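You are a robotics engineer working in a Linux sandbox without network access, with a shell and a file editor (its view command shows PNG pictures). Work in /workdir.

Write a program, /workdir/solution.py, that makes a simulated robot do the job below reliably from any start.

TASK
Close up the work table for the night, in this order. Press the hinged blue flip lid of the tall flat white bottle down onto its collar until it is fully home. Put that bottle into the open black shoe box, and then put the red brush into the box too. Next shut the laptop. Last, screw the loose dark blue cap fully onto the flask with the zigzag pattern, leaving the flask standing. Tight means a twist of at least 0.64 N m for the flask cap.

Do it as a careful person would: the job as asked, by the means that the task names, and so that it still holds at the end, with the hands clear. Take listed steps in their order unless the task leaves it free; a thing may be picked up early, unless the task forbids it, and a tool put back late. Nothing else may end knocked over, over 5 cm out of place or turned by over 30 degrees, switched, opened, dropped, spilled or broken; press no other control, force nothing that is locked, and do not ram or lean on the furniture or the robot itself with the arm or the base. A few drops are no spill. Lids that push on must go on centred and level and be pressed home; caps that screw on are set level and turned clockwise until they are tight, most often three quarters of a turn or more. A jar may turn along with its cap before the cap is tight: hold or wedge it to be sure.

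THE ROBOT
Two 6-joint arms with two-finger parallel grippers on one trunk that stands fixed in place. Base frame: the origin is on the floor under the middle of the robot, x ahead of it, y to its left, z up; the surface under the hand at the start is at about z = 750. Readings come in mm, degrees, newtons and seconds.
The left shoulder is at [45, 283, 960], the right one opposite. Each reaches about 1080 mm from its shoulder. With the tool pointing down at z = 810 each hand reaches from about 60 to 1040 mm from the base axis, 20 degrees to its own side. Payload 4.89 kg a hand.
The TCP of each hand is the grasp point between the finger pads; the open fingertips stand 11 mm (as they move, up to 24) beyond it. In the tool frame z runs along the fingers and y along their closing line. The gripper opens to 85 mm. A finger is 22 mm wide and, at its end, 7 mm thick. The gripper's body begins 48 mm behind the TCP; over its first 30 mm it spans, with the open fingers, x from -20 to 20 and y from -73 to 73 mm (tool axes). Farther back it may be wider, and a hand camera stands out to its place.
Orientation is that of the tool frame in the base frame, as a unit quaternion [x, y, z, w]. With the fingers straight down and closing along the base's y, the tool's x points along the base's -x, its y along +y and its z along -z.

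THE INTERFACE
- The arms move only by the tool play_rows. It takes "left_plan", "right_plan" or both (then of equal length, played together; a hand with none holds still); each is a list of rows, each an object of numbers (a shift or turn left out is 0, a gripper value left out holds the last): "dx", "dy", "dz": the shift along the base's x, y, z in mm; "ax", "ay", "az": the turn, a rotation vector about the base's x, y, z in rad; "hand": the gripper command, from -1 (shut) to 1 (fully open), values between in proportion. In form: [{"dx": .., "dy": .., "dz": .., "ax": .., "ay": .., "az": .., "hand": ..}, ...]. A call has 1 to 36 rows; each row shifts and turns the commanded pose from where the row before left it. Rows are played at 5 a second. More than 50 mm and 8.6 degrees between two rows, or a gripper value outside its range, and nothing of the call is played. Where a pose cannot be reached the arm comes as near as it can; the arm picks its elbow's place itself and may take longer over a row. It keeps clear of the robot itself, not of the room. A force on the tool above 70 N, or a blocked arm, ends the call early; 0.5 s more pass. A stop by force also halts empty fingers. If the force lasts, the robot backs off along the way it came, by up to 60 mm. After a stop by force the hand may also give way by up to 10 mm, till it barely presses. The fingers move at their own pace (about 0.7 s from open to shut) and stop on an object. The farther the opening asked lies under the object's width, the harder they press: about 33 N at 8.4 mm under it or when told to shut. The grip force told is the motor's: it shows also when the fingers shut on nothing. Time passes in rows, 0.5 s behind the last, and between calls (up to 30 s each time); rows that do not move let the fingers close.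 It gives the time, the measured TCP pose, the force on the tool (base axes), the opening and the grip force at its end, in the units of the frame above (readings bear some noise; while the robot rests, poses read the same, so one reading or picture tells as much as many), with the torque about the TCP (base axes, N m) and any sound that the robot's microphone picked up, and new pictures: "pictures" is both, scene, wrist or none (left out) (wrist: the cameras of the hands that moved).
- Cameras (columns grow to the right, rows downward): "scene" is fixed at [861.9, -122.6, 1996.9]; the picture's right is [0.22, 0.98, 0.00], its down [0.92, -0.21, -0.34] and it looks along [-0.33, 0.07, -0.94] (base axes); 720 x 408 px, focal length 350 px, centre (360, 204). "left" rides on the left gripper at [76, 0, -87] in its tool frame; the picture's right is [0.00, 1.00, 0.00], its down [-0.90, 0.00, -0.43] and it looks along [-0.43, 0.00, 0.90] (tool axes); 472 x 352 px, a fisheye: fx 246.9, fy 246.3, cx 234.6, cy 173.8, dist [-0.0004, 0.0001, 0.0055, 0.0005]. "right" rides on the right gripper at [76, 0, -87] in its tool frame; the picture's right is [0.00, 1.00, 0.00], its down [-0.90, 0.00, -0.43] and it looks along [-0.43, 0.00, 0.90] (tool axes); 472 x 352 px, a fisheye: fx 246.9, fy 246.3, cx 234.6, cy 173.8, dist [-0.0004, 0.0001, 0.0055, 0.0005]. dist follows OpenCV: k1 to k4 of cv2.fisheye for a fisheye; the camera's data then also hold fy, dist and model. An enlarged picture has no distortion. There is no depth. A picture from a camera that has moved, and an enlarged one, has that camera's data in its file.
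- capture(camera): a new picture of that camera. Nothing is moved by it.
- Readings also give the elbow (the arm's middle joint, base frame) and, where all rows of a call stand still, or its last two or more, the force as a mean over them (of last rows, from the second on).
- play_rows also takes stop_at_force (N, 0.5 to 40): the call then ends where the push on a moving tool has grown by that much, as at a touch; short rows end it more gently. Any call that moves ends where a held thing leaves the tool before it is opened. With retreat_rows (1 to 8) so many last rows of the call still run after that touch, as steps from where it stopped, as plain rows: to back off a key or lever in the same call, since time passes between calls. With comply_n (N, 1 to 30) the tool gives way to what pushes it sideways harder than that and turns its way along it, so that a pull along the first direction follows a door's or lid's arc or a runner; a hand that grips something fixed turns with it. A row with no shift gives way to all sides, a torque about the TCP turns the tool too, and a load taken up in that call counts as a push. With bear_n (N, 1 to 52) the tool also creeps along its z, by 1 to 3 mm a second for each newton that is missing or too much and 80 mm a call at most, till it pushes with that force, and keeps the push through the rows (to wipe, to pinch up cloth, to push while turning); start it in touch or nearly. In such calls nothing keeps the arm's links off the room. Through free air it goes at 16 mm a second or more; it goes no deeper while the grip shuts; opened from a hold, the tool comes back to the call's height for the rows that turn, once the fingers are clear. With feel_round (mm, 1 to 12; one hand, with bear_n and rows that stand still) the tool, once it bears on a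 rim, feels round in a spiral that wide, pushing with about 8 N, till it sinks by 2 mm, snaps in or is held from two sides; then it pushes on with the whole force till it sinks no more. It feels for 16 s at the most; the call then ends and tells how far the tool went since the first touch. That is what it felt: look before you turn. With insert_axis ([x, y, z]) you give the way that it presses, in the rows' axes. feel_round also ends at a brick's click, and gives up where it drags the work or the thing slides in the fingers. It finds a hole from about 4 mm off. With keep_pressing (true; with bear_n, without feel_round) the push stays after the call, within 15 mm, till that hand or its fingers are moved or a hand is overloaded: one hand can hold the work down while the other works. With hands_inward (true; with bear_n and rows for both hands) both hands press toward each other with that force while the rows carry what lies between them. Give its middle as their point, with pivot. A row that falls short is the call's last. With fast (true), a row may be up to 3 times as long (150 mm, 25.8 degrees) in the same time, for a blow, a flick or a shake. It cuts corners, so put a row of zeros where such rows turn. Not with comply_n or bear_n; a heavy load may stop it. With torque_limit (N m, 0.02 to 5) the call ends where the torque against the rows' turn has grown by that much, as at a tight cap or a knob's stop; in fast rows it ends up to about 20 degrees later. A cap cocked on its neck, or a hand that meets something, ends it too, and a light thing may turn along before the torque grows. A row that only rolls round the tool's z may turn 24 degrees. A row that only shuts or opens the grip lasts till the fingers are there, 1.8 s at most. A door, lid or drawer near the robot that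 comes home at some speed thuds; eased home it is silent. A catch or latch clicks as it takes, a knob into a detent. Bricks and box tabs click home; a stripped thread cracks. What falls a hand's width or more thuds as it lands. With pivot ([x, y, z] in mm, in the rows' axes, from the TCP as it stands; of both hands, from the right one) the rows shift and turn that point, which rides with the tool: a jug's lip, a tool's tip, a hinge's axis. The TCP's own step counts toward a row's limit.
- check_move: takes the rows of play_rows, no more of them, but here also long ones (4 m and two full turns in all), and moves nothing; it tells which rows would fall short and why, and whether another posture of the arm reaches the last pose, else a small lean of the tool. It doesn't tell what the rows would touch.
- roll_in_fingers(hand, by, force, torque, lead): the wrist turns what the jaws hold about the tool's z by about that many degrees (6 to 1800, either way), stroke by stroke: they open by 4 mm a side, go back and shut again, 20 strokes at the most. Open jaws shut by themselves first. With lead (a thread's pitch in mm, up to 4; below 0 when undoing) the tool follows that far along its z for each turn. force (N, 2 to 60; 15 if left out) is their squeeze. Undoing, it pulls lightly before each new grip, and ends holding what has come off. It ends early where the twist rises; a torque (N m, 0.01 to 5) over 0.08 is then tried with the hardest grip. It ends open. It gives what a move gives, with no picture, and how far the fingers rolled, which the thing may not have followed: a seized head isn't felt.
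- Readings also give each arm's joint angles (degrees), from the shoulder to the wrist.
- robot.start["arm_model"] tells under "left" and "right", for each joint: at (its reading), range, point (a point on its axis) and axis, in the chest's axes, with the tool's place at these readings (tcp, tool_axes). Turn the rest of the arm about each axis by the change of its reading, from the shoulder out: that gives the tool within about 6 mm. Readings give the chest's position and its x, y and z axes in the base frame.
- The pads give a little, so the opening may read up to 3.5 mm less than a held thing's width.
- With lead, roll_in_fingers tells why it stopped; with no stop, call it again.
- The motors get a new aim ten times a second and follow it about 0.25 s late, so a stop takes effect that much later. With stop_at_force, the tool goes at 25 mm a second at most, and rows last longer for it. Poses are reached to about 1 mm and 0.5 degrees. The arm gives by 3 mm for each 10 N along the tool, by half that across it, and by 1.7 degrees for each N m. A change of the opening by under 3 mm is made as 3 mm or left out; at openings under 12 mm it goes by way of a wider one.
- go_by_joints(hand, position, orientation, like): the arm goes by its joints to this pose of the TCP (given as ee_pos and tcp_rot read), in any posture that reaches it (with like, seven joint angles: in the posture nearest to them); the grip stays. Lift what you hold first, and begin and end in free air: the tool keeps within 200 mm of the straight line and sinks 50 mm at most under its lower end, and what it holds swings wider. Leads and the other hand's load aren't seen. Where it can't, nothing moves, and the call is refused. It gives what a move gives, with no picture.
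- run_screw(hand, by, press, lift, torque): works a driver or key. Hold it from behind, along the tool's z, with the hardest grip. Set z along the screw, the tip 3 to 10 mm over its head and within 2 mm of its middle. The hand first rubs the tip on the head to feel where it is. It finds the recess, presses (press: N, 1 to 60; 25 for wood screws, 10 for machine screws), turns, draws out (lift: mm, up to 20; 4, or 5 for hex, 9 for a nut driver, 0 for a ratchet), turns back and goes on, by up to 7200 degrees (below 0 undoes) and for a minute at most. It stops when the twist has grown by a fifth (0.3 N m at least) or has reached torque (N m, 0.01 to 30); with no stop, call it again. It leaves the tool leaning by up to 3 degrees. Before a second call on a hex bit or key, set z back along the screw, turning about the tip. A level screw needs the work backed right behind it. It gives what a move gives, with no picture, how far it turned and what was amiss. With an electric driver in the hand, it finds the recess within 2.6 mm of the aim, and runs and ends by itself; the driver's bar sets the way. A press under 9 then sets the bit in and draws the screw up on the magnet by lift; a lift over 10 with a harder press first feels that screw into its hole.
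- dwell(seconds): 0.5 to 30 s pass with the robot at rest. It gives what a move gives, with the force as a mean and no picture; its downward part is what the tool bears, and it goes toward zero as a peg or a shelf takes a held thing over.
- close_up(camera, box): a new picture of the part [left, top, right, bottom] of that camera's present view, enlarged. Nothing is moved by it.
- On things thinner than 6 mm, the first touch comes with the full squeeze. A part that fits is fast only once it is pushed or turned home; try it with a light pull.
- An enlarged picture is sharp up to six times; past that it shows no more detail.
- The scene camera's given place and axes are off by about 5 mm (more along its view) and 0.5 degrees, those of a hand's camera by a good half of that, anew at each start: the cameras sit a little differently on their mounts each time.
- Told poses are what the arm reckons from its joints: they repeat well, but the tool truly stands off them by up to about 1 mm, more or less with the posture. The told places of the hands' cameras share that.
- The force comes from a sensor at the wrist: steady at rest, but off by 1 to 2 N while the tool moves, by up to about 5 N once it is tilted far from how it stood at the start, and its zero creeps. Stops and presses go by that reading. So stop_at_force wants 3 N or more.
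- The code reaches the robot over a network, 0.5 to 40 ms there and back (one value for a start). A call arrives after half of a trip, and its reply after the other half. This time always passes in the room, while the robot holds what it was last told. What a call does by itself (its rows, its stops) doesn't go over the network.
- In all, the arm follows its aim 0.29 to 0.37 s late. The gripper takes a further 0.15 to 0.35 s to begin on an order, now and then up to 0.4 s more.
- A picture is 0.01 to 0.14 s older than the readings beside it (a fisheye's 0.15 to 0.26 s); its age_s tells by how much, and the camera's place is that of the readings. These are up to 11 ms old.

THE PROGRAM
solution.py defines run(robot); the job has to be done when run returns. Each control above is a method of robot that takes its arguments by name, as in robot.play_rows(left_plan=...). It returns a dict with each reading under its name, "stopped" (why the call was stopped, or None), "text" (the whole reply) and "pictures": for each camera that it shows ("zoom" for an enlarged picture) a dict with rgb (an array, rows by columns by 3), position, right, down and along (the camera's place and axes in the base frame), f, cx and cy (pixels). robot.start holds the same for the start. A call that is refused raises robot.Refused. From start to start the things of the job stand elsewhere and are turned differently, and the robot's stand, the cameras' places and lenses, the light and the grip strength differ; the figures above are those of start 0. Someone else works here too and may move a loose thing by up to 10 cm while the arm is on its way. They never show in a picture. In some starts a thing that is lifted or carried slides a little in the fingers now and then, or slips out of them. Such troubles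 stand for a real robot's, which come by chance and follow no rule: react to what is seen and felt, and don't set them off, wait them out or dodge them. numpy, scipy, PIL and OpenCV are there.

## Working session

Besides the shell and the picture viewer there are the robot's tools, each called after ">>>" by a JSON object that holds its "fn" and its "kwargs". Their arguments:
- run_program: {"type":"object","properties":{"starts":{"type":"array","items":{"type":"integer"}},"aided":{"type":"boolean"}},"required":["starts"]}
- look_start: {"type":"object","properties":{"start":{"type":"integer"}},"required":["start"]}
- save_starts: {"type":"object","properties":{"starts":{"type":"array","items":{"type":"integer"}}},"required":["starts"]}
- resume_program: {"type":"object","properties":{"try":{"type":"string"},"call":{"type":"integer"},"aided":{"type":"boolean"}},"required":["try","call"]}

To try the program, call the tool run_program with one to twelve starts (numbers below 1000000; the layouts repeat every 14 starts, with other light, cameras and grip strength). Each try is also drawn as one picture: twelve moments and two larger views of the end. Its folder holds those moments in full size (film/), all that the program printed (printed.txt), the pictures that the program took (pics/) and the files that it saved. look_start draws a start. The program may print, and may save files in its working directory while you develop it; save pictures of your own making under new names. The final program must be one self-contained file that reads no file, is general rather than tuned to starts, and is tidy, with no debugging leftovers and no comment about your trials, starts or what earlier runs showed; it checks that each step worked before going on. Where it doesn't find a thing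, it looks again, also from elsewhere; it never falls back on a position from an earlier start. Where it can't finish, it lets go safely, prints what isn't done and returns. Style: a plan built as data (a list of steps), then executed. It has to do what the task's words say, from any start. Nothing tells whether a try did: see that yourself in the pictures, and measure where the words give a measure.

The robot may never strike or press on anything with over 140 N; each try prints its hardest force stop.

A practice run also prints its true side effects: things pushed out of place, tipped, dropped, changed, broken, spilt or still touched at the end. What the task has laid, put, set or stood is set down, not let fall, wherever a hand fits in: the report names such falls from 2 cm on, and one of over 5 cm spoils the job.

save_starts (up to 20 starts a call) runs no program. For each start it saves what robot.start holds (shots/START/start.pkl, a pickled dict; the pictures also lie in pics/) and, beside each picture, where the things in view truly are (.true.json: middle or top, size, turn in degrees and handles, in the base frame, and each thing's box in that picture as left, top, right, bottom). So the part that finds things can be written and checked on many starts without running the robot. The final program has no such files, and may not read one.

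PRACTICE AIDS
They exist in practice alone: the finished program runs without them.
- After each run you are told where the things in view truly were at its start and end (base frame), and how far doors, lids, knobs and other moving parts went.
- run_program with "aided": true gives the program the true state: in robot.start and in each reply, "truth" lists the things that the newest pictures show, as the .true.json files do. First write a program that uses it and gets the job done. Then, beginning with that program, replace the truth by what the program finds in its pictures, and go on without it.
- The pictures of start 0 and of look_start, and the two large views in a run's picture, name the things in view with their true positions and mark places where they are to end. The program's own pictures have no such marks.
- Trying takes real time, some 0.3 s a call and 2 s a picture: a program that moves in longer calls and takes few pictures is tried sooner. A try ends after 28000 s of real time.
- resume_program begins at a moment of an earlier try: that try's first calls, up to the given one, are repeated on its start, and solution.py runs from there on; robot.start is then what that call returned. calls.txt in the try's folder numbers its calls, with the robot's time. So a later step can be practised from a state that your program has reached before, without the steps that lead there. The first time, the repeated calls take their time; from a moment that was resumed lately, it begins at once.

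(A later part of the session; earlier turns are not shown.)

>>> {"fn": "run_program", "kwargs": {"starts": [2,3,4,5,6,7,11], "aided": true}}

```text
start 2: the program ran to its end; ended at 398 s after 281 calls; force stops 0; side effects: none; picture: runs/018_start2/film.png
truly, at the start (base frame, mm): cream cleaner flip lid middle [496.0, -111.0, 974.0], turned to 110.0 degrees (shut 0.0, open 150.0); cream cleaner middle [488.0, -140.0, 853.0], turned -15.0 degrees; shoe box middle [509.0, 306.0, 808.0], turned -146.0 degrees; red sole brush middle [676.0, 9.0, 770.0], turned 78.0 degrees; laptop lid middle [728.0, 268.0, 866.0], turned to 111.0 degrees (shut 0.0, open 111.0); zigzag-patterned flask middle [412.0, -243.0, 850.0], turned -95.0 degrees; foam cleaner pump middle [646.0, 77.0, 908.0], slid to -0.0 (shut 0.0, open 13.0); pump collar middle [650.0, 79.0, 823.0], turned -60.0 degrees; foam cleaner bottle middle [650.0, 79.0, 812.0], turned -60.0 degrees; laptop grave key middle [784.0, 115.0, 765.0], slid to -0.0 (shut 0.0, open 2.0); laptop one key middle [789.0, 134.0, 765.0], slid to -0.0 (shut 0.0, open 2.0); long-handled scouring brush middle [832.0, 38.0, 767.0], turned 83.0 degrees; laptop two key middle [794.0, 152.0, 765.0], slid to -0.0 (shut 0.0, open 2.0)
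truly, at the end (base frame, mm): cream cleaner flip lid middle [496.0, -111.0, 974.0], turned to 110.0 degrees (shut 0.0, open 150.0); cream cleaner middle [488.0, -140.0, 853.0], turned -15.0 degrees; shoe box middle [509.0, 306.0, 808.0], turned -146.0 degrees; red sole brush middle [676.0, 9.0, 770.0], turned 78.0 degrees; laptop lid middle [728.0, 268.0, 866.0], turned to 111.0 degrees (shut 0.0, open 111.0); zigzag-patterned flask middle [412.0, -243.0, 850.0], turned -95.0 degrees
truly, parts that move: cream cleaner flip lid turns from 0 (shut) to 150 (open) degrees: 110 at the start, 110 to 110 on the way, 110 at the end; laptop lid turns from 0 (shut) to 111 (open) degrees: 111 at the start, 111 to 111 on the way, 111 at the end; foam cleaner pump slides from 0 (shut) to 13 (open) mm: -0 at the start, -0 to -0 on the way, -0 at the end; laptop grave key slides from 0 (shut) to 2 (open) mm: -0 at the start, -0 to -0 on the way, -0 at the end; laptop one key slides from 0 (shut) to 2 (open) mm: -0 at the start, -0 to -0 on the way, -0 at the end; laptop two key slides from 0 (shut) to 2 (open) mm: -0 at the start, -0 to -0 on the way, -0 at the end; laptop three key slides from 0 (shut) to 2 (open) mm: -0 at the start, -0 to -0 on the way, -0 at the end; laptop tab key slides from 0 (shut) to 2 (open) mm: -0 at the start, -0 to -0 on the way, -0 at the end
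1. find the things on the table
  not found: cap
  not found: cap
  not found: cap
Not done: find the things on the table; press the bottle's flip lid home; put the bottle into the box; put the brush into the box; shut the laptop; screw the cap onto the flask

start 3: the program ran to its end; ended at 755 s after 458 calls; force stops 0; side effects: none; picture: runs/018_start3/film.png
truly, at the start (base frame, mm): cream cleaner flip lid middle [499.0, -155.0, 974.0], turned to 110.0 degrees (shut 0.0, open 150.0); cream cleaner middle [471.0, -168.0, 853.0], turned -66.0 degrees; shoe box middle [433.0, 177.0, 808.0], turned -104.0 degrees; red sole brush middle [676.0, 9.0, 770.0], turned 79.0 degrees; laptop lid middle [727.0, 268.0, 866.0], turned to 111.0 degrees (shut 0.0, open 111.0); zigzag-patterned flask middle [345.0, -115.0, 850.0], turned -172.0 degrees; foam cleaner pump middle [646.0, 77.0, 908.0], slid to -0.0 (shut 0.0, open 13.0); pump collar middle [650.0, 79.0, 823.0], turned -60.0 degrees; foam cleaner bottle middle [650.0, 79.0, 812.0], turned -60.0 degrees; stiff nylon shoe brush middle [675.0, -408.0, 768.0], turned 99.0 degrees; narrow detail brush middle [682.0, -327.0, 755.0], turned 107.0 degrees; steel bowl middle [687.0, -143.0, 798.0], turned 90.0 degrees; tongue of the black left trainer middle [698.0, -581.0, 838.0], turned to -0.0 degrees (shut 0.0, open 50.0); horsehair shoe brush middle [671.0, -476.0, 772.0], turned 99.0 degrees; flask cap middle [450.0, -350.0, 761.0], turned 90.0 degrees
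truly, at the end (base frame, mm): cream cleaner flip lid middle [587.0, -259.0, 773.0], turned to 0.0 degrees (shut 0.0, open 150.0); cream cleaner middle [527.0, -170.0, 773.0], turned 34.0 degrees; shoe box middle [433.0, 177.0, 808.0], turned -104.0 degrees; red sole brush middle [676.0, 9.0, 770.0], turned 79.0 degrees; laptop lid middle [727.0, 268.0, 866.0], turned to 111.0 degrees (shut 0.0, open 111.0); zigzag-patterned flask middle [345.0, -115.0, 850.0], turned -172.0 degrees
truly, parts that move: cream cleaner flip lid turns from 0 (shut) to 150 (open) degrees: 110 at the start, -0 to 110 on the way, 0 at the end; laptop lid turns from 0 (shut) to 111 (open) degrees: 111 at the start, 111 to 111 on the way, 111 at the end; foam cleaner pump slides from 0 (shut) to 13 (open) mm: -0 at the start, -0 to -0 on the way, -0 at the end; tongue of the black left trainer turns from 0 (shut) to 50 (open) degrees: -0 at the start, -0 to -0 on the way, -0 at the end; laptop esc key slides from 0 (shut) to 2 (open) mm: -0 at the start, -0 to -0 on the way, -0 at the end; laptop f one key slides from 0 (shut) to 2 (open) mm: -0 at the start, -0 to -0 on the way, -0 at the end; laptop f two key slides from 0 (shut) to 2 (open) mm: -0 at the start, -0 to -0 on the way, -0 at the end; laptop grave key slides from 0 (shut) to 2 (open) mm: -0 at the start, -0 to -0 on the way, -0 at the end
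1. find the things on the table
2. press the bottle's flip lid home
  the flip lid was pressed down to -0.2 mm from home
3. put the bottle into the box
  the bottle slipped out of the fingers
  the bottle cannot be seen clearly
  the bottle cannot be seen clearly
Not done: put the bottle into the box; put the brush into the box; shut the laptop; screw the cap onto the flask

start 4: the program ran to its end; ended at 74 s after 54 calls; force stops 6, the hardest at 125 N; side effects: none; picture: runs/018_start4/film.png
truly, at the start (base frame, mm): cream cleaner flip lid middle [431.0, 110.0, 974.0], turned to 110.0 degrees (shut 0.0, open 150.0); cream cleaner middle [431.0, 79.0, 853.0], turned -1.0 degrees; shoe box middle [429.0, 289.0, 808.0], turned 103.0 degrees; red sole brush middle [676.0, 59.0, 770.0], turned 79.0 degrees; laptop lid middle [727.0, 318.0, 866.0], turned to 111.0 degrees (shut 0.0, open 111.0); zigzag-patterned flask middle [436.0, -89.0, 850.0], turned -26.0 degrees; foam cleaner pump middle [646.0, 127.0, 908.0], slid to -0.0 (shut 0.0, open 13.0); pump collar middle [650.0, 129.0, 823.0], turned -60.0 degrees; foam cleaner bottle middle [650.0, 129.0, 812.0], turned -60.0 degrees
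truly, at the end (base frame, mm): cream cleaner flip lid middle [431.0, 110.0, 974.0], turned to 110.0 degrees (shut 0.0, open 150.0); cream cleaner middle [431.0, 79.0, 853.0], turned -1.0 degrees; shoe box middle [429.0, 289.0, 808.0], turned 103.0 degrees; red sole brush middle [676.0, 59.0, 770.0], turned 79.0 degrees; laptop lid middle [727.0, 318.0, 866.0], turned to 111.0 degrees (shut 0.0, open 111.0); zigzag-patterned flask middle [436.0, -89.0, 850.0], turned -26.0 degrees; tongue of the black left trainer middle [698.0, -531.0, 838.0], turned to -0.0 degrees (shut 0.0, open 50.0); dark grey towel middle [943.0, -543.0, 1272.0], its own corners [[1179.0, -497.0, 1024.0], [719.0, -541.0, 1045.0], [708.0, -588.0, 1023.0], [1158.0, -511.0, 1042.0]], 5% lying open
truly, parts that move: cream cleaner flip lid turns from 0 (shut) to 150 (open) degrees: 110 at the start, 110 to 110 on the way, 110 at the end; laptop lid turns from 0 (shut) to 111 (open) degrees: 111 at the start, 111 to 111 on the way, 111 at the end; foam cleaner pump slides from 0 (shut) to 13 (open) mm: -0 at the start, -0 to -0 on the way, -0 at the end; tongue of the black right trainer turns from 0 (shut) to 50 (open) degrees: -0 at the start, -0 to -0 on the way, -0 at the end; tongue of the black left trainer turns from 0 (shut) to 50 (open) degrees: -0 at the start, -0 to -0 on the way, -0 at the end
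1. find the things on the table
  the right arm was stopped on its way: stopped in row 11 (right hand): the force on the tool passed its limit at 93 N (the readings are from after the stop); the commanded pose is now the measured one
  the right arm was stopped on its way: stopped in row 11 (right hand): the force on the tool passed its limit at 76 N (the readings are from after the stop); the commanded pose is now the measured one
  the right arm was stopped on its way: stopped in row 11 (right hand): the force on the tool passed its limit at 78 N (the readings are from after the stop); the commanded pose is now the measured one
  the right arm was stopped on its way: stopped in row 3 (right hand): the force on the tool passed its limit at 125 N (the readings are from after the stop); the commanded pose is now the measured one
  the right arm was stopped on its way: stopped in row 4 (right hand): the force on the tool passed its limit at 70 N (the readings are from after the stop); the commanded pose is now the measured one
  the right arm was stopped on its way: stopped in row 3 (right hand): the force on the tool passed its limit at 78 N (the readings are from after the stop); the commanded pose is now the measured one
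Not done: find the things on the table; press the bottle's flip lid home; put the bottle into the box; put the brush into the box; shut the laptop; screw the cap onto the flask

start 5: the program ran to its end; ended at 630 s after 311 calls; force stops 0; side effects: none; picture: runs/018_start5/film.png
truly, at the start (base frame, mm): cream cleaner flip lid middle [389.0, -5.0, 974.0], turned to 110.0 degrees (shut 0.0, open 150.0); cream cleaner middle [415.0, 11.0, 853.0], turned 121.0 degrees; shoe box middle [397.0, 332.0, 808.0], turned -172.0 degrees; red sole brush middle [676.0, 9.0, 770.0], turned 78.0 degrees; laptop lid middle [728.0, 268.0, 866.0], turned to 111.0 degrees (shut 0.0, open 111.0); zigzag-patterned flask middle [376.0, -235.0, 850.0], turned -119.0 degrees; foam cleaner pump middle [646.0, 77.0, 908.0], slid to -0.0 (shut 0.0, open 13.0); pump collar middle [650.0, 79.0, 823.0], turned -60.0 degrees; steel bowl middle [687.0, -144.0, 798.0], turned 90.0 degrees; foam cleaner bottle middle [650.0, 79.0, 812.0], turned -60.0 degrees; flask cap middle [450.0, -350.0, 761.0], turned 90.0 degrees; narrow detail brush middle [682.0, -327.0, 755.0], turned 107.0 degrees
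truly, at the end (base frame, mm): cream cleaner flip lid middle [508.0, 347.0, 964.0], turned to -0.0 degrees (shut 0.0, open 150.0); cream cleaner middle [508.0, 347.0, 857.0], turned 99.0 degrees; shoe box middle [397.0, 332.0, 808.0], turned -172.0 degrees; red sole brush middle [366.0, 329.0, 774.0], turned -82.0 degrees; laptop lid middle [873.0, 228.0, 771.0], turned to -0.0 degrees (shut 0.0, open 111.0); zigzag-patterned flask middle [376.0, -237.0, 850.0], turned -124.0 degrees
truly, parts that move: cream cleaner flip lid turns from 0 (shut) to 150 (open) degrees: 110 at the start, -0 to 110 on the way, -0 at the end; laptop lid turns from 0 (shut) to 111 (open) degrees: 111 at the start, -0 to 111 on the way, -0 at the end; foam cleaner pump slides from 0 (shut) to 13 (open) mm: -0 at the start, -0 to -0 on the way, -0 at the end; tongue of the black right trainer turns from 0 (shut) to 50 (open) degrees: -0 at the start, -0 to -0 on the way, -0 at the end; tongue of the black left trainer turns from 0 (shut) to 50 (open) degrees: -0 at the start, -0 to -0 on the way, -0 at the end; laptop grave key slides from 0 (shut) to 2 (open) mm: -0 at the start, -0 to -0 on the way, -0 at the end; laptop one key slides from 0 (shut) to 2 (open) mm: -0 at the start, -0 to -0 on the way, -0 at the end; laptop f three key slides from 0 (shut) to 2 (open) mm: -0 at the start, -0 to -0 on the way, -0 at the end
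1. find the things on the table
2. press the bottle's flip lid home
  the flip lid was pressed down to +0.5 mm from home
3. put the bottle into the box
4. put the brush into the box
  the fingers met something on their way to the brush
5. shut the laptop
  the laptop's lid was pressed down to +1.7 mm from shut
6. screw the cap onto the flask
  the cap was turned by 362 degrees, up to a twist of 1.13 N m
7. take the hands clear
Done.

start 6: the program ran to its end; ended at 741 s after 358 calls; force stops 0; side effects: none; picture: runs/018_start6/film.png
truly, at the start (base frame, mm): cream cleaner flip lid middle [504.0, -11.0, 974.0], turned to 110.0 degrees (shut 0.0, open 150.0); cream cleaner middle [534.0, -11.0, 853.0], turned 90.0 degrees; shoe box middle [596.0, 355.0, 808.0], turned 90.0 degrees; red sole brush middle [676.0, -41.0, 770.0], turned 78.0 degrees; laptop lid middle [728.0, 218.0, 866.0], turned to 111.0 degrees (shut 0.0, open 111.0); zigzag-patterned flask middle [392.0, -107.0, 850.0], turned -31.0 degrees; foam cleaner pump middle [646.0, 27.0, 908.0], slid to -0.0 (shut 0.0, open 13.0); pump collar middle [650.0, 29.0, 823.0], turned -60.0 degrees; steel bowl middle [687.0, -194.0, 798.0], turned 90.0 degrees
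truly, at the end (base frame, mm): cream cleaner flip lid middle [601.0, 472.0, 968.0], turned to 11.1 degrees (shut 0.0, open 150.0); cream cleaner middle [601.0, 471.0, 857.0], turned 0.0 degrees; shoe box middle [596.0, 355.0, 808.0], turned 90.0 degrees; red sole brush middle [594.0, 324.0, 774.0], turned 179.0 degrees; laptop lid middle [873.0, 178.0, 771.0], turned to -0.0 degrees (shut 0.0, open 111.0); zigzag-patterned flask middle [388.0, -115.0, 850.0], turned -37.0 degrees
truly, parts that move: cream cleaner flip lid turns from 0 (shut) to 150 (open) degrees: 110 at the start, -0 to 110 on the way, 11.1 at the end; laptop lid turns from 0 (shut) to 111 (open) degrees: 111 at the start, -0 to 111 on the way, -0 at the end; foam cleaner pump slides from 0 (shut) to 13 (open) mm: -0 at the start, -0 to -0 on the way, -0 at the end; tongue of the black right trainer turns from 0 (shut) to 50 (open) degrees: -0 at the start, -0 to -0 on the way, -0 at the end; laptop grave key slides from 0 (shut) to 2 (open) mm: -0 at the start, -0 to -0 on the way, -0 at the end; laptop tab key slides from 0 (shut) to 2 (open) mm: -0 at the start, -0 to -0 on the way, -0 at the end; tongue of the black left trainer turns from 0 (shut) to 50 (open) degrees: -0 at the start, -0 to -0 on the way, -0 at the end; laptop one key slides from 0 (shut) to 2 (open) mm: -0 at the start, -0 to -0 on the way, -0 at the end
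1. find the things on the table
2. press the bottle's flip lid home
  the flip lid was pressed down to +0.5 mm from home
3. put the bottle into the box
  the bottle slid in the fingers and was set down again
4. put the brush into the box
5. shut the laptop
  the laptop's lid was pressed down to +2.0 mm from shut
6. screw the cap onto the flask
  the fingers met something on their way to the flask
  the cap slipped out of the fingers
  the cap slipped out of the fingers
Not done: screw the cap onto the flask

start 7: the program ran to its end; ended at 1049 s after 579 calls; force stops 0; side effects: flask tipped; flask was pushed out of place; picture: runs/018_start7/film.png
truly, at the start (base frame, mm): cream cleaner flip lid middle [309.0, 92.0, 974.0], turned to 110.0 degrees (shut 0.0, open 150.0); cream cleaner middle [339.0, 94.0, 853.0], turned 93.0 degrees; shoe box middle [398.0, 338.0, 808.0], turned -44.0 degrees; red sole brush middle [676.0, 9.0, 770.0], turned 78.0 degrees; laptop lid middle [728.0, 268.0, 866.0], turned to 111.0 degrees (shut 0.0, open 111.0); zigzag-patterned flask middle [470.0, -91.0, 850.0], turned -54.0 degrees; foam cleaner pump middle [646.0, 77.0, 908.0], slid to -0.0 (shut 0.0, open 13.0); steel bowl middle [687.0, -144.0, 798.0], turned 90.0 degrees; pump collar middle [650.0, 79.0, 823.0], turned -60.0 degrees
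truly, at the end (base frame, mm): cream cleaner flip lid middle [314.0, 416.0, 964.0], turned to -0.0 degrees (shut 0.0, open 150.0); cream cleaner middle [314.0, 417.0, 857.0], turned 46.0 degrees; shoe box middle [398.0, 338.0, 808.0], turned -44.0 degrees; red sole brush middle [419.0, 319.0, 774.0], turned -133.0 degrees; laptop lid middle [873.0, 228.0, 771.0], turned to -0.0 degrees (shut 0.0, open 111.0); zigzag-patterned flask middle [523.0, -201.0, 787.0], turned 26.0 degrees
truly, parts that move: cream cleaner flip lid turns from 0 (shut) to 150 (open) degrees: 110 at the start, -0 to 110 on the way, -0 at the end; laptop lid turns from 0 (shut) to 111 (open) degrees: 111 at the start, -0 to 111 on the way, -0 at the end; foam cleaner pump slides from 0 (shut) to 13 (open) mm: -0 at the start, -0 to -0 on the way, -0 at the end; tongue of the black right trainer turns from 0 (shut) to 50 (open) degrees: -0 at the start, -0 to -0 on the way, -0 at the end; tongue of the black left trainer turns from 0 (shut) to 50 (open) degrees: -0 at the start, -0 to -0 on the way, -0 at the end; laptop esc key slides from 0 (shut) to 2 (open) mm: -0 at the start, -0 to -0 on the way, -0 at the end; laptop f one key slides from 0 (shut) to 2 (open) mm: -0 at the start, -0 to -0 on the way, -0 at the end; laptop f two key slides from 0 (shut) to 2 (open) mm: -0 at the start, -0 to -0 on the way, -0 at the end
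1. find the things on the table
2. press the bottle's flip lid home
  the flip lid was pressed down to -0.5 mm from home
3. put the bottle into the box
4. put the brush into the box
  the brush slipped out of the fingers
5. shut the laptop
  the laptop's lid was pressed down to +1.4 mm from shut
6. screw the cap onto the flask
  the jaws shut to 0 mm, not on the flask
  the flask cannot be seen clearly
  the flask cannot be seen clearly
Not done: screw the cap onto the flask

start 11: the program ran to its end; ended at 781 s after 353 calls; force stops 0; side effects: none; picture: runs/018_start11/film.png
truly, at the start (base frame, mm): cream cleaner flip lid middle [481.0, -114.0, 974.0], turned to 110.0 degrees (shut 0.0, open 150.0); cream cleaner middle [463.0, -139.0, 853.0], turned -36.0 degrees; shoe box middle [497.0, 350.0, 808.0], turned -56.0 degrees; red sole brush middle [618.0, 124.0, 770.0], turned 97.0 degrees; laptop lid middle [778.0, 218.0, 866.0], turned to 111.0 degrees (shut 0.0, open 111.0); zigzag-patterned flask middle [467.0, -489.0, 850.0], turned -102.0 degrees; foam cleaner pump middle [696.0, 27.0, 908.0], slid to -0.0 (shut 0.0, open 13.0); pump collar middle [700.0, 29.0, 823.0], turned -60.0 degrees; foam cleaner bottle middle [700.0, 29.0, 812.0], turned -60.0 degrees
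truly, at the end (base frame, mm): cream cleaner middle [434.0, 444.0, 857.0], turned 34.0 degrees; shoe box middle [497.0, 350.0, 808.0], turned -56.0 degrees; red sole brush middle [507.0, 335.0, 774.0], turned -145.0 degrees; laptop lid middle [923.0, 178.0, 771.0], turned to -0.0 degrees (shut 0.0, open 111.0); zigzag-patterned flask middle [474.0, -502.0, 850.0], turned -89.0 degrees; flask cap middle [474.0, -502.0, 962.0], turned 179.0 degrees
truly, parts that move: cream cleaner flip lid turns from 0 (shut) to 150 (open) degrees: 110 at the start, -0 to 110 on the way, -0 at the end; laptop lid turns from 0 (shut) to 111 (open) degrees: 111 at the start, -0 to 111 on the way, -0 at the end; foam cleaner pump slides from 0 (shut) to 13 (open) mm: -0 at the start, -0 to -0 on the way, -0 at the end; laptop one key slides from 0 (shut) to 2 (open) mm: -0 at the start, -0 to -0 on the way, -0 at the end; laptop grave key slides from 0 (shut) to 2 (open) mm: -0 at the start, -0 to -0 on the way, -0 at the end; laptop tab key slides from 0 (shut) to 2 (open) mm: -0 at the start, -0 to -0 on the way, -0 at the end; laptop caps key slides from 0 (shut) to 2 (open) mm: -0 at the start, -0 to -0 on the way, -0 at the end; laptop shift key slides from 0 (shut) to 2 (open) mm: -0 at the start, -0 to -0 on the way, -0 at the end
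1. find the things on the table
2. press the bottle's flip lid home
  the flip lid was pressed down to +0.0 mm from home
3. put the bottle into the box
4. put the brush into the box
  the jaws shut to 22 mm, not on the brush
5. shut the laptop
  the laptop's lid was pressed down to +2.9 mm from shut
6. screw the cap onto the flask
  the flask is no longer where it was
  the cap was turned by 362 degrees, up to a twist of 1.14 N m
7. take the hands clear
Done.
```

```bash
cd /workdir && ls && wc -l src/*.py && ls runs | tail -20
```

```text
build.sh
data.py
fake.py
lib.py
logv.py
pics
res.sh
runs
shots
solution.py
src
start0
tmp
tools_mont.py
tr.py
   25 src/_head.py
  114 src/a_geometry.py
  244 src/b_robot.py
  194 src/c_view.py
   47 src/d1.py
  344 src/d_things.py
   61 src/dev.py
   35 src/e1.py
   36 src/e2.py
   23 src/e3.py
   55 src/e4.py
   30 src/e5.py
   15 src/e6.py
   15 src/e7.py
  151 src/e_bench.py
  231 src/f_steps.py
  121 src/g_cap.py
   63 src/h_plan.py
   43 src/x_core.py
 1847 total
014_start24
014_start25
014_start26
014_start27
015_start1
016_start0
016_start1
016_start3
016_start7
017_start0
017_start1
017_start3
017_start7
018_start11
018_start2
018_start3
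018_start4
018_start5
018_start6
018_start7
```

```bash
cd /workdir && cat src/_head.py src/a_geometry.py src/b_robot.py
```

```text
"""Close up the work table: bottle lid, bottle and brush into the box, laptop shut, cap onto the flask."""
import collections
import functools
import itertools
import math

import cv2
import numpy as np
from scipy import ndimage, optimize
from scipy.spatial.distance import cdist
from scipy.spatial.transform import Rotation

# Lengths are in mm, angles in degrees, forces in N.
UP = np.array([0.0, 0.0, 1.0])
TABLE = 750.0
STAND_FRONT, STAND_TOP = 200.0, 800.0
WORK_AREA = (230.0, -680.0), (1000.0, 600.0)
CELL = 6.0
WIDEST = 85.0
MARGIN, FAR = 25.0, 45.0
ROOMY = 48.0


TIGHT = 0.85  # N m; the task asks for 0.64
ATTEMPTS = 3
# --------------------------------------------------------------------------- geometry

def unit(v):
    v = np.asarray(v, float)
    return v / max(np.linalg.norm(v), 1e-9)


def wrap(degrees, period=360.0):
    return (degrees + period / 2) % period - period / 2


def heading(degrees):
    return np.array([math.cos(math.radians(degrees)), math.sin(math.radians(degrees)), 0.0])


def azimuth(v):
    return math.degrees(math.atan2(v[1], v[0]))


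def at(point, z):
    """The point over or under `point` at the height z."""
    return np.array([point[0], point[1], z], float)


def apart(a, b):
    """Distance between two points as seen from above."""
    return math.hypot(a[0] - b[0], a[1] - b[1])


def cross(a, b):
    return np.array([a[1] * b[2] - a[2] * b[1], a[2] * b[0] - a[0] * b[2], a[0] * b[1] - a[1] * b[0]])


def turn(axis, degrees):
    """Matrix of a turn about an axis."""
    return cv2.Rodrigues(unit(axis) * math.radians(degrees))[0]


def angle_about(axis, a, b):
    """The turn about a unit axis that takes the direction a to b."""
    return math.degrees(math.atan2(axis @ cross(a, b), a @ b - (axis @ a) * (axis @ b)))


def pointing(yaw, lean=0.0):
    """Tool axes with the fingers down and the camera opposite `yaw`; they then swing by `lean` toward `yaw`."""
    return turn(UP, yaw) @ turn([0, 1, 0], -lean) @ np.diag([-1.0, 1.0, -1.0])


def between(start, end, step=40.0, angle=8.0):
    """Poses on the straight way from one pose to another, without the first."""
    shift = end[0] - start[0]
    spin = Rotation.from_matrix(end[1] @ start[1].T).as_rotvec()
    count = int(max(1, math.ceil(np.linalg.norm(shift) / step), math.ceil(math.degrees(np.linalg.norm(spin)) / angle)))
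    return [(start[0] + shift * k / count, cv2.Rodrigues(spin * k / count)[0] @ start[1]) for k in range(1, count + 1)]


class Kinematics:
    """One arm: three parallel pitch joints between a base joint and a two-joint wrist."""

    def __init__(self, model, chest):
        real = [i for i, (low, high) in enumerate(model["range"]) if high > low]
        self.real = real
        self.rest = np.array(model["at"])[real]
        self.limits = np.array(model["range"])[real]
        self.point = np.array(model["point"])[real] + chest
        self.axis = np.array([unit(a) for a in np.array(model["axis"])[real]])
        self.tcp = np.array(model["tcp"]) + chest
        self.tool = Rotation.from_matrix(np.array(model["tool_axes"]).T).as_matrix()
        self.wrist = self.point[4] + self.axis[4] * ((self.point[5] - self.point[4]) @ self.axis[4])
        self.base = self.point[0]

    def links(self, joints):
        """Shoulder, elbow and the three wrist points at these joint angles."""
        rot, shift, places = np.eye(3), np.zeros(3), []
        for point, axis, change in zip(self.point[:5], self.axis, joints - self.rest):
            places.append(rot @ point + shift)
            rot = rot @ turn(axis, change)
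            shift = places[-1] - rot @ point
        return np.array(places[1:] + [rot @ self.wrist + shift])

    def solve(self, position, rot, flipped=False):
        """Joint angles (elbow up) for a pose, or None; `flipped` picks the wrist's other posture."""
        point, axis, pitch_axis = self.point, self.axis, self.axis[1]
        whole = rot @ self.tool.T
        reach = position + whole @ (self.wrist - self.tcp) - self.base
        aside = pitch_axis @ (self.wrist - self.base) / max(math.hypot(*reach[:2]), 1e-6)
        if abs(aside) > 0.9:
            return None
        swing = angle_about(axis[0], pitch_axis, heading(azimuth(reach) + 90 - math.degrees(math.asin(aside))))
        swung = turn(axis[0], swing)
        roll_axis = swung.T @ whole @ axis[5]
        side = np.sign(axis[4] @ cross(pitch_axis, axis[5])) * (-1 if flipped else 1)
        pitch = angle_about(pitch_axis, axis[4], side * unit(cross(pitch_axis, roll_axis)))
        pitched = turn(pitch_axis, pitch)
        bend = angle_about(axis[4], axis[5], pitched.T @ roll_axis)
        left_over = (swung @ pitched @ turn(axis[4], bend)).T @ whole
        roll = angle_about(axis[5], self.tool[:, 0], left_over @ self.tool[:, 0])
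        goal = self.base + swung.T @ reach - pitched @ (self.wrist - point[3]) - point[1]
        upper, fore, goal = (v - pitch_axis * (v @ pitch_axis) for v in (point[2] - point[1], point[3] - point[2], goal))
        cosine = (goal @ goal - upper @ upper - fore @ fore) / (2 * np.linalg.norm(upper) * np.linalg.norm(fore))
        if abs(cosine) > 1:
            return None
        elbow = math.degrees(math.acos(cosine)) - angle_about(pitch_axis, upper, fore)
        shoulder = angle_about(pitch_axis, upper + turn(pitch_axis, elbow) @ fore, goal)
        tilt = (pitch - shoulder - elbow) * np.sign(axis[3] @ pitch_axis)
        middle = self.limits.mean(axis=1)
        return middle + wrap(self.rest + [swing, shoulder, elbow, tilt, bend, roll] - middle)

    def slack(self, joints):
        """Degrees left to the nearest joint end, stretched elbow or straight wrist."""
        if joints is None:
            return -180.0
        ends = np.minimum(joints - self.limits[:, 0], self.limits[:, 1] - joints)
        return min(ends.min(), ends[2] - 5, joints[2] - 15, abs(joints[4]) - 12)


# --------------------------------------------------------------------------- room for the arms

def fingertip(opening):
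    """How far the fingertips stand beyond the TCP."""
    return float(np.interp(opening, [0, 38, 66, 85], [23.4, 22.0, 17.0, 10.5]))


@functools.lru_cache(maxsize=64)
def gripper_balls(opening):
    """The hand as balls (x, y, z, radius) in its tool frame."""
    pad, tip = opening / 2, fingertip(opening)
    half = [(x, pad + 5, tip - z, 7) for x in (-5, 5) for z in (7, 18, 30)]
    half += [(0, pad + 10, tip - 45, 16), (0, pad + 22, tip - 51, 14), (0, pad / 2 + 10, -52, 19),
             (0, pad / 2 + 40, -62, 14), (0, pad / 4 + 50, -84, 14), (0, 22, -80, 24), (-41, 7, -100, 16),
             (-41, 7, -115, 16), (84, 3, -104, 18)]
    middle = [(0, 0, -70, 22), (6, 0, -63, 15), (0, 0, -125, 39), (0, 0, -150, 39), (0, 0, -175, 39), (0, 0, -205, 42), (55, 0, -119, 10)]
    return np.array(half + [(x, -y, z, r) for x, y, z, r in half] + middle, float)


def arm_balls(links):
    """The arm's links as balls in the base frame."""
    shoulder, elbow, first, second, third = links
    across = unit(second - first)
    pieces = [(shoulder, elbow + 135 * across, 62, 8), (elbow + 135 * across, elbow, 62, 3), (elbow, first, 46, 10),
              (first - 15 * across, second, 46, 4), (second - 15 * unit(third - second), third + 15 * unit(third - second), 46, 4)]
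    return np.vstack([np.column_stack([np.linspace(a, b, count), np.full(count, radius)]) for a, b, radius, count in pieces])


def composed(frame, pose):
    """A pose given in a frame, in the base frame."""
    return frame[0] + frame[1] @ pose[0], frame[1] @ pose[1]


def inverse(pose):
    return -pose[1].T @ pose[0], pose[1].T


def raised(pose, height):
    return pose[0] + height * UP, pose[1]


def backed(pose, distance):
    """The pose drawn back along the fingers."""
    return pose[0] - distance * pose[1][:, 2], pose[1]


def placed(balls, pose):
    """Balls given in a frame, in the base frame."""
    return np.column_stack([balls[:, :3] @ pose[1].T + pose[0], balls[:, 3]])


def gap_to_posts(balls, posts):
    """Least gap between balls and upright posts (x, y, top, radius)."""
    balls = balls[balls[:, 2] - balls[:, 3] < posts[:, 2].max(initial=0) + FAR]
    if len(balls):
        low, high = (balls[:, :3] - balls[:, 3:]).min(axis=0) - FAR, (balls[:, :2] + balls[:, 3:]).max(axis=0) + FAR
        posts = posts[(posts[:, :3] + posts[:, 3:] > low).all(axis=1) & (posts[:, :2] - posts[:, 3:] < high).all(axis=1)]
    if not len(balls) or not len(posts):
        return FAR
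    beside = np.maximum(cdist(balls[:, :2], posts[:, :2]) - posts[:, 3], 0)
    above = np.maximum(balls[:, 2, None] - posts[:, 2], 0)
    return min(FAR, float((np.hypot(beside, above) - balls[:, 3, None]).min()))


def gap_between(balls, others):
    return float((cdist(balls[:, :3], others[:, :3]) - balls[:, 3, None] - others[:, 3]).min())


class Failed(Exception):
    """An attempt at a step did not work."""


class Arm:
    """One arm: its readings, what it could do, and its moves."""

    def __init__(self, rig, name):
        self.rig, self.name = rig, name
        self.model = Kinematics(rig.state["arm_model"][name], np.array(rig.state["chest position"]))
        self.outward = math.copysign(1, self.model.base[1])
        self.camera = self.pose[1].T @ (rig.state["pictures"][name]["position"] - self.pose[0])
        self.camera_shift = np.zeros(3)  # measured error of the camera's told place, in tool axes
        self.parking = at(self.model.base + 370 * heading(48 * self.outward), TABLE + 440), pointing(20 * self.outward)
        self.parked = self.balls(self.parking, WIDEST)
        self.held, self.grasp, self.load = None, None, np.zeros((0, 4))

    def read(self, what):
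        return self.rig.state[f"{self.name}_{what}"]

    @property
    def other(self):
        return next(arm for arm in self.rig.arms if arm is not self)

    @property
    def pose(self):
        return np.array(self.read("ee_pos")), Rotation.from_quat(self.read("tcp_rot")).as_matrix()

    @property
    def opening(self):
        return self.read("grip_width")

    def holds(self, thing, grasp=None):
        """Note what is in the fingers; with a grasp it is carried along."""
        self.held, self.grasp, self.load = thing, grasp, np.zeros((0, 4))
        if grasp is not None:
            self.load = placed(np.vstack([thing.balls(), thing.balls() - [0, 0, thing.slide, 0]]), inverse(grasp))

    def bearing(self, point):
        return azimuth(point - self.model.base)

    def balls(self, pose, opening):
        """Arm and hand at a pose that is within reach."""
        return np.vstack([arm_balls(self.model.links(self.model.solve(*pose))), placed(gripper_balls(opening), pose)])

    def body(self):
        joints = np.array(self.read("joint angles"))[self.model.real]
        hand = np.vstack([gripper_balls(self.opening), self.load])
        return np.vstack([arm_balls(self.model.links(joints)), placed(hand, self.pose)])

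    def reaches(self, poses, slack=4.0):
        """Whether the joints can follow these neighbouring poses with some degrees to spare."""
        last = None
        for pose in poses:
            joints = self.model.solve(*pose)
            if self.model.slack(joints) < slack or (last is not None and np.abs(joints - last).max() > 60):
                return False
            last = joints
        return True

    def room(self, poses, obstacles, opening, load=None, other=None):
        """Least gaps along the poses: to known things, furniture and the other arm's balls; to the clutter."""
        if not self.reaches(poses):
            return np.full(2, -math.inf)
        least = np.full(2, FAR)
        for pose in poses:
            balls = self.balls(pose, opening)
            bulky = balls[balls[:, 3] > 17]
            floor = np.where(bulky[:, 0] < STAND_FRONT + bulky[:, 3], STAND_TOP, TABLE)
            balls = balls if load is None else np.vstack([balls, placed(load, pose)])
            least = np.minimum(least, [gap_to_posts(balls, posts) for posts in obstacles])
            least[0] = min(least[0], (bulky[:, 2] - bulky[:, 3] - floor).min(), FAR if other is None else gap_between(balls, other))
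        return least

    def route(self, start, goal, height, tuck):
        """Poses up to a height, round the arm's base (nearer to it by `tuck`) and down to the goal, turning the way the wrist allows."""
        def polar(pose):
            yaw = azimuth(pose[1][:, 1]) - 90
            lean = math.degrees(math.atan2(pose[1][:, 2] @ heading(yaw), -pose[1][2, 2]))
            roll = self.model.solve(at(pose[0], TABLE + 200), pointing(yaw))
            bearing = self.bearing(pose[0])
            turned = wrap(yaw - bearing) if roll is None else self.outward * roll[5] + wrap(yaw - bearing - self.outward * roll[5])
            return np.array([apart(pose[0], self.model.base), bearing, max(pose[0][2], height), turned, lean])

        def pose_of(radius, bearing, z, turned, lean):
            return at(self.model.base + radius * heading(bearing), z), pointing(bearing + turned, lean)

        rows = np.linspace(polar(start), polar(goal), 13)
        rows[:, 0] -= tuck * np.sin(np.linspace(0, math.pi, len(rows)))
        corners = [start, *(pose_of(*row) for row in rows), goal]
        return thinned([pose for a, b in zip(corners, corners[1:]) for pose in between(a, b, 10, 2)], start)

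    def find_route(self, goal, obstacles):
        """The lowest route that keeps the margin, or as much of it as its two ends do; None if there is none."""
        start, other = self.pose, self.other.body()
        first, last = (self.room([pose], obstacles, self.opening, self.load, other) for pose in (start, goal))
        if last[0] < 0:
            return None
        needed = np.minimum(MARGIN, (np.minimum(first, last) if first[0] > -math.inf else last) - 3)
        for tuck, height in itertools.product((0, 120, -120), np.arange(min(start[0][2], goal[0][2]), TABLE + 560, 30)):
            poses = self.route(start, goal, height, tuck)
            if (self.room(poses, obstacles, self.opening, self.load, other) >= needed).all():
                return poses
        return None

    def rows(self, poses, step, angle=8.0):
        rows, last = [], self.pose
        for corner in poses:
            for pose in between(last, corner, step, angle):
                spin = Rotation.from_matrix(pose[1] @ last[1].T).as_rotvec()
                rows.append(dict(zip(("dx", "dy", "dz", "ax", "ay", "az"), map(float, [*(pose[0] - last[0]), *spin]))))
                last = pose
        return rows

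    def play(self, rows, **options):
        """Play rows in as many calls as they need; True if all were played."""
        for first in range(0, len(rows), 36):
            if self.rig.call("play_rows", **{f"{self.name}_plan": rows[first:first + 36]}, **options)["stopped"]:
                return False
        return True

    def follow(self, poses, step=45.0, **options):
        """Go through the poses on straight lines; True if nothing stopped the hand."""
        return self.play(self.rows(poses, step), **options)

    def shift(self, by, step=45.0, **options):
        position, rot = self.pose
        return self.follow([(position + by, rot)], step, **options)

    def settle(self, pose, tolerance=0.6):
        """Take out what a move or a load has left between the hand and a pose."""
        for _ in range(3):
            if np.linalg.norm(self.pose[0] - pose[0]) < tolerance:
                return
            self.follow([pose])

    def open(self, width):
        if abs(self.opening - width) > 2:
            self.play([{"hand": 2 * width / WIDEST - 1}])

    def squeeze(self):
        """Shut the jaws; returns their opening."""
        self.play([{"hand": -1.0}])
        return self.opening

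    def twist(self):
        """The torque about the upright at rest."""
        self.play([{"dx": 0.0}] * 3)
        return self.read("moment")[2]


def thinned(poses, start):
    """As few of a path's close poses as keep its rows short enough and its corners."""
    kept, last = [], start
    for pose, ahead in zip(poses, poses[1:]):
        came, goes = pose[0] - last[0], ahead[0] - pose[0]
        corner = np.linalg.norm(came) > 3 and np.linalg.norm(goes) > 1 and unit(came) @ unit(goes) < 0.8
        if corner or len(between(last, ahead, 44, 8)) > 1:
            kept.append(pose)
            last = pose
    return kept + poses[-1:]


class Rig:
    """The robot, with its newest readings."""

    def __init__(self, robot):
        self.robot, self.state = robot, dict(robot.start)
        self.arms = [Arm(self, "left"), Arm(self, "right")]

    def call(self, name, **arguments):
        reply = getattr(self.robot, name)(**arguments)
        self.state.update(reply)
        return reply
```

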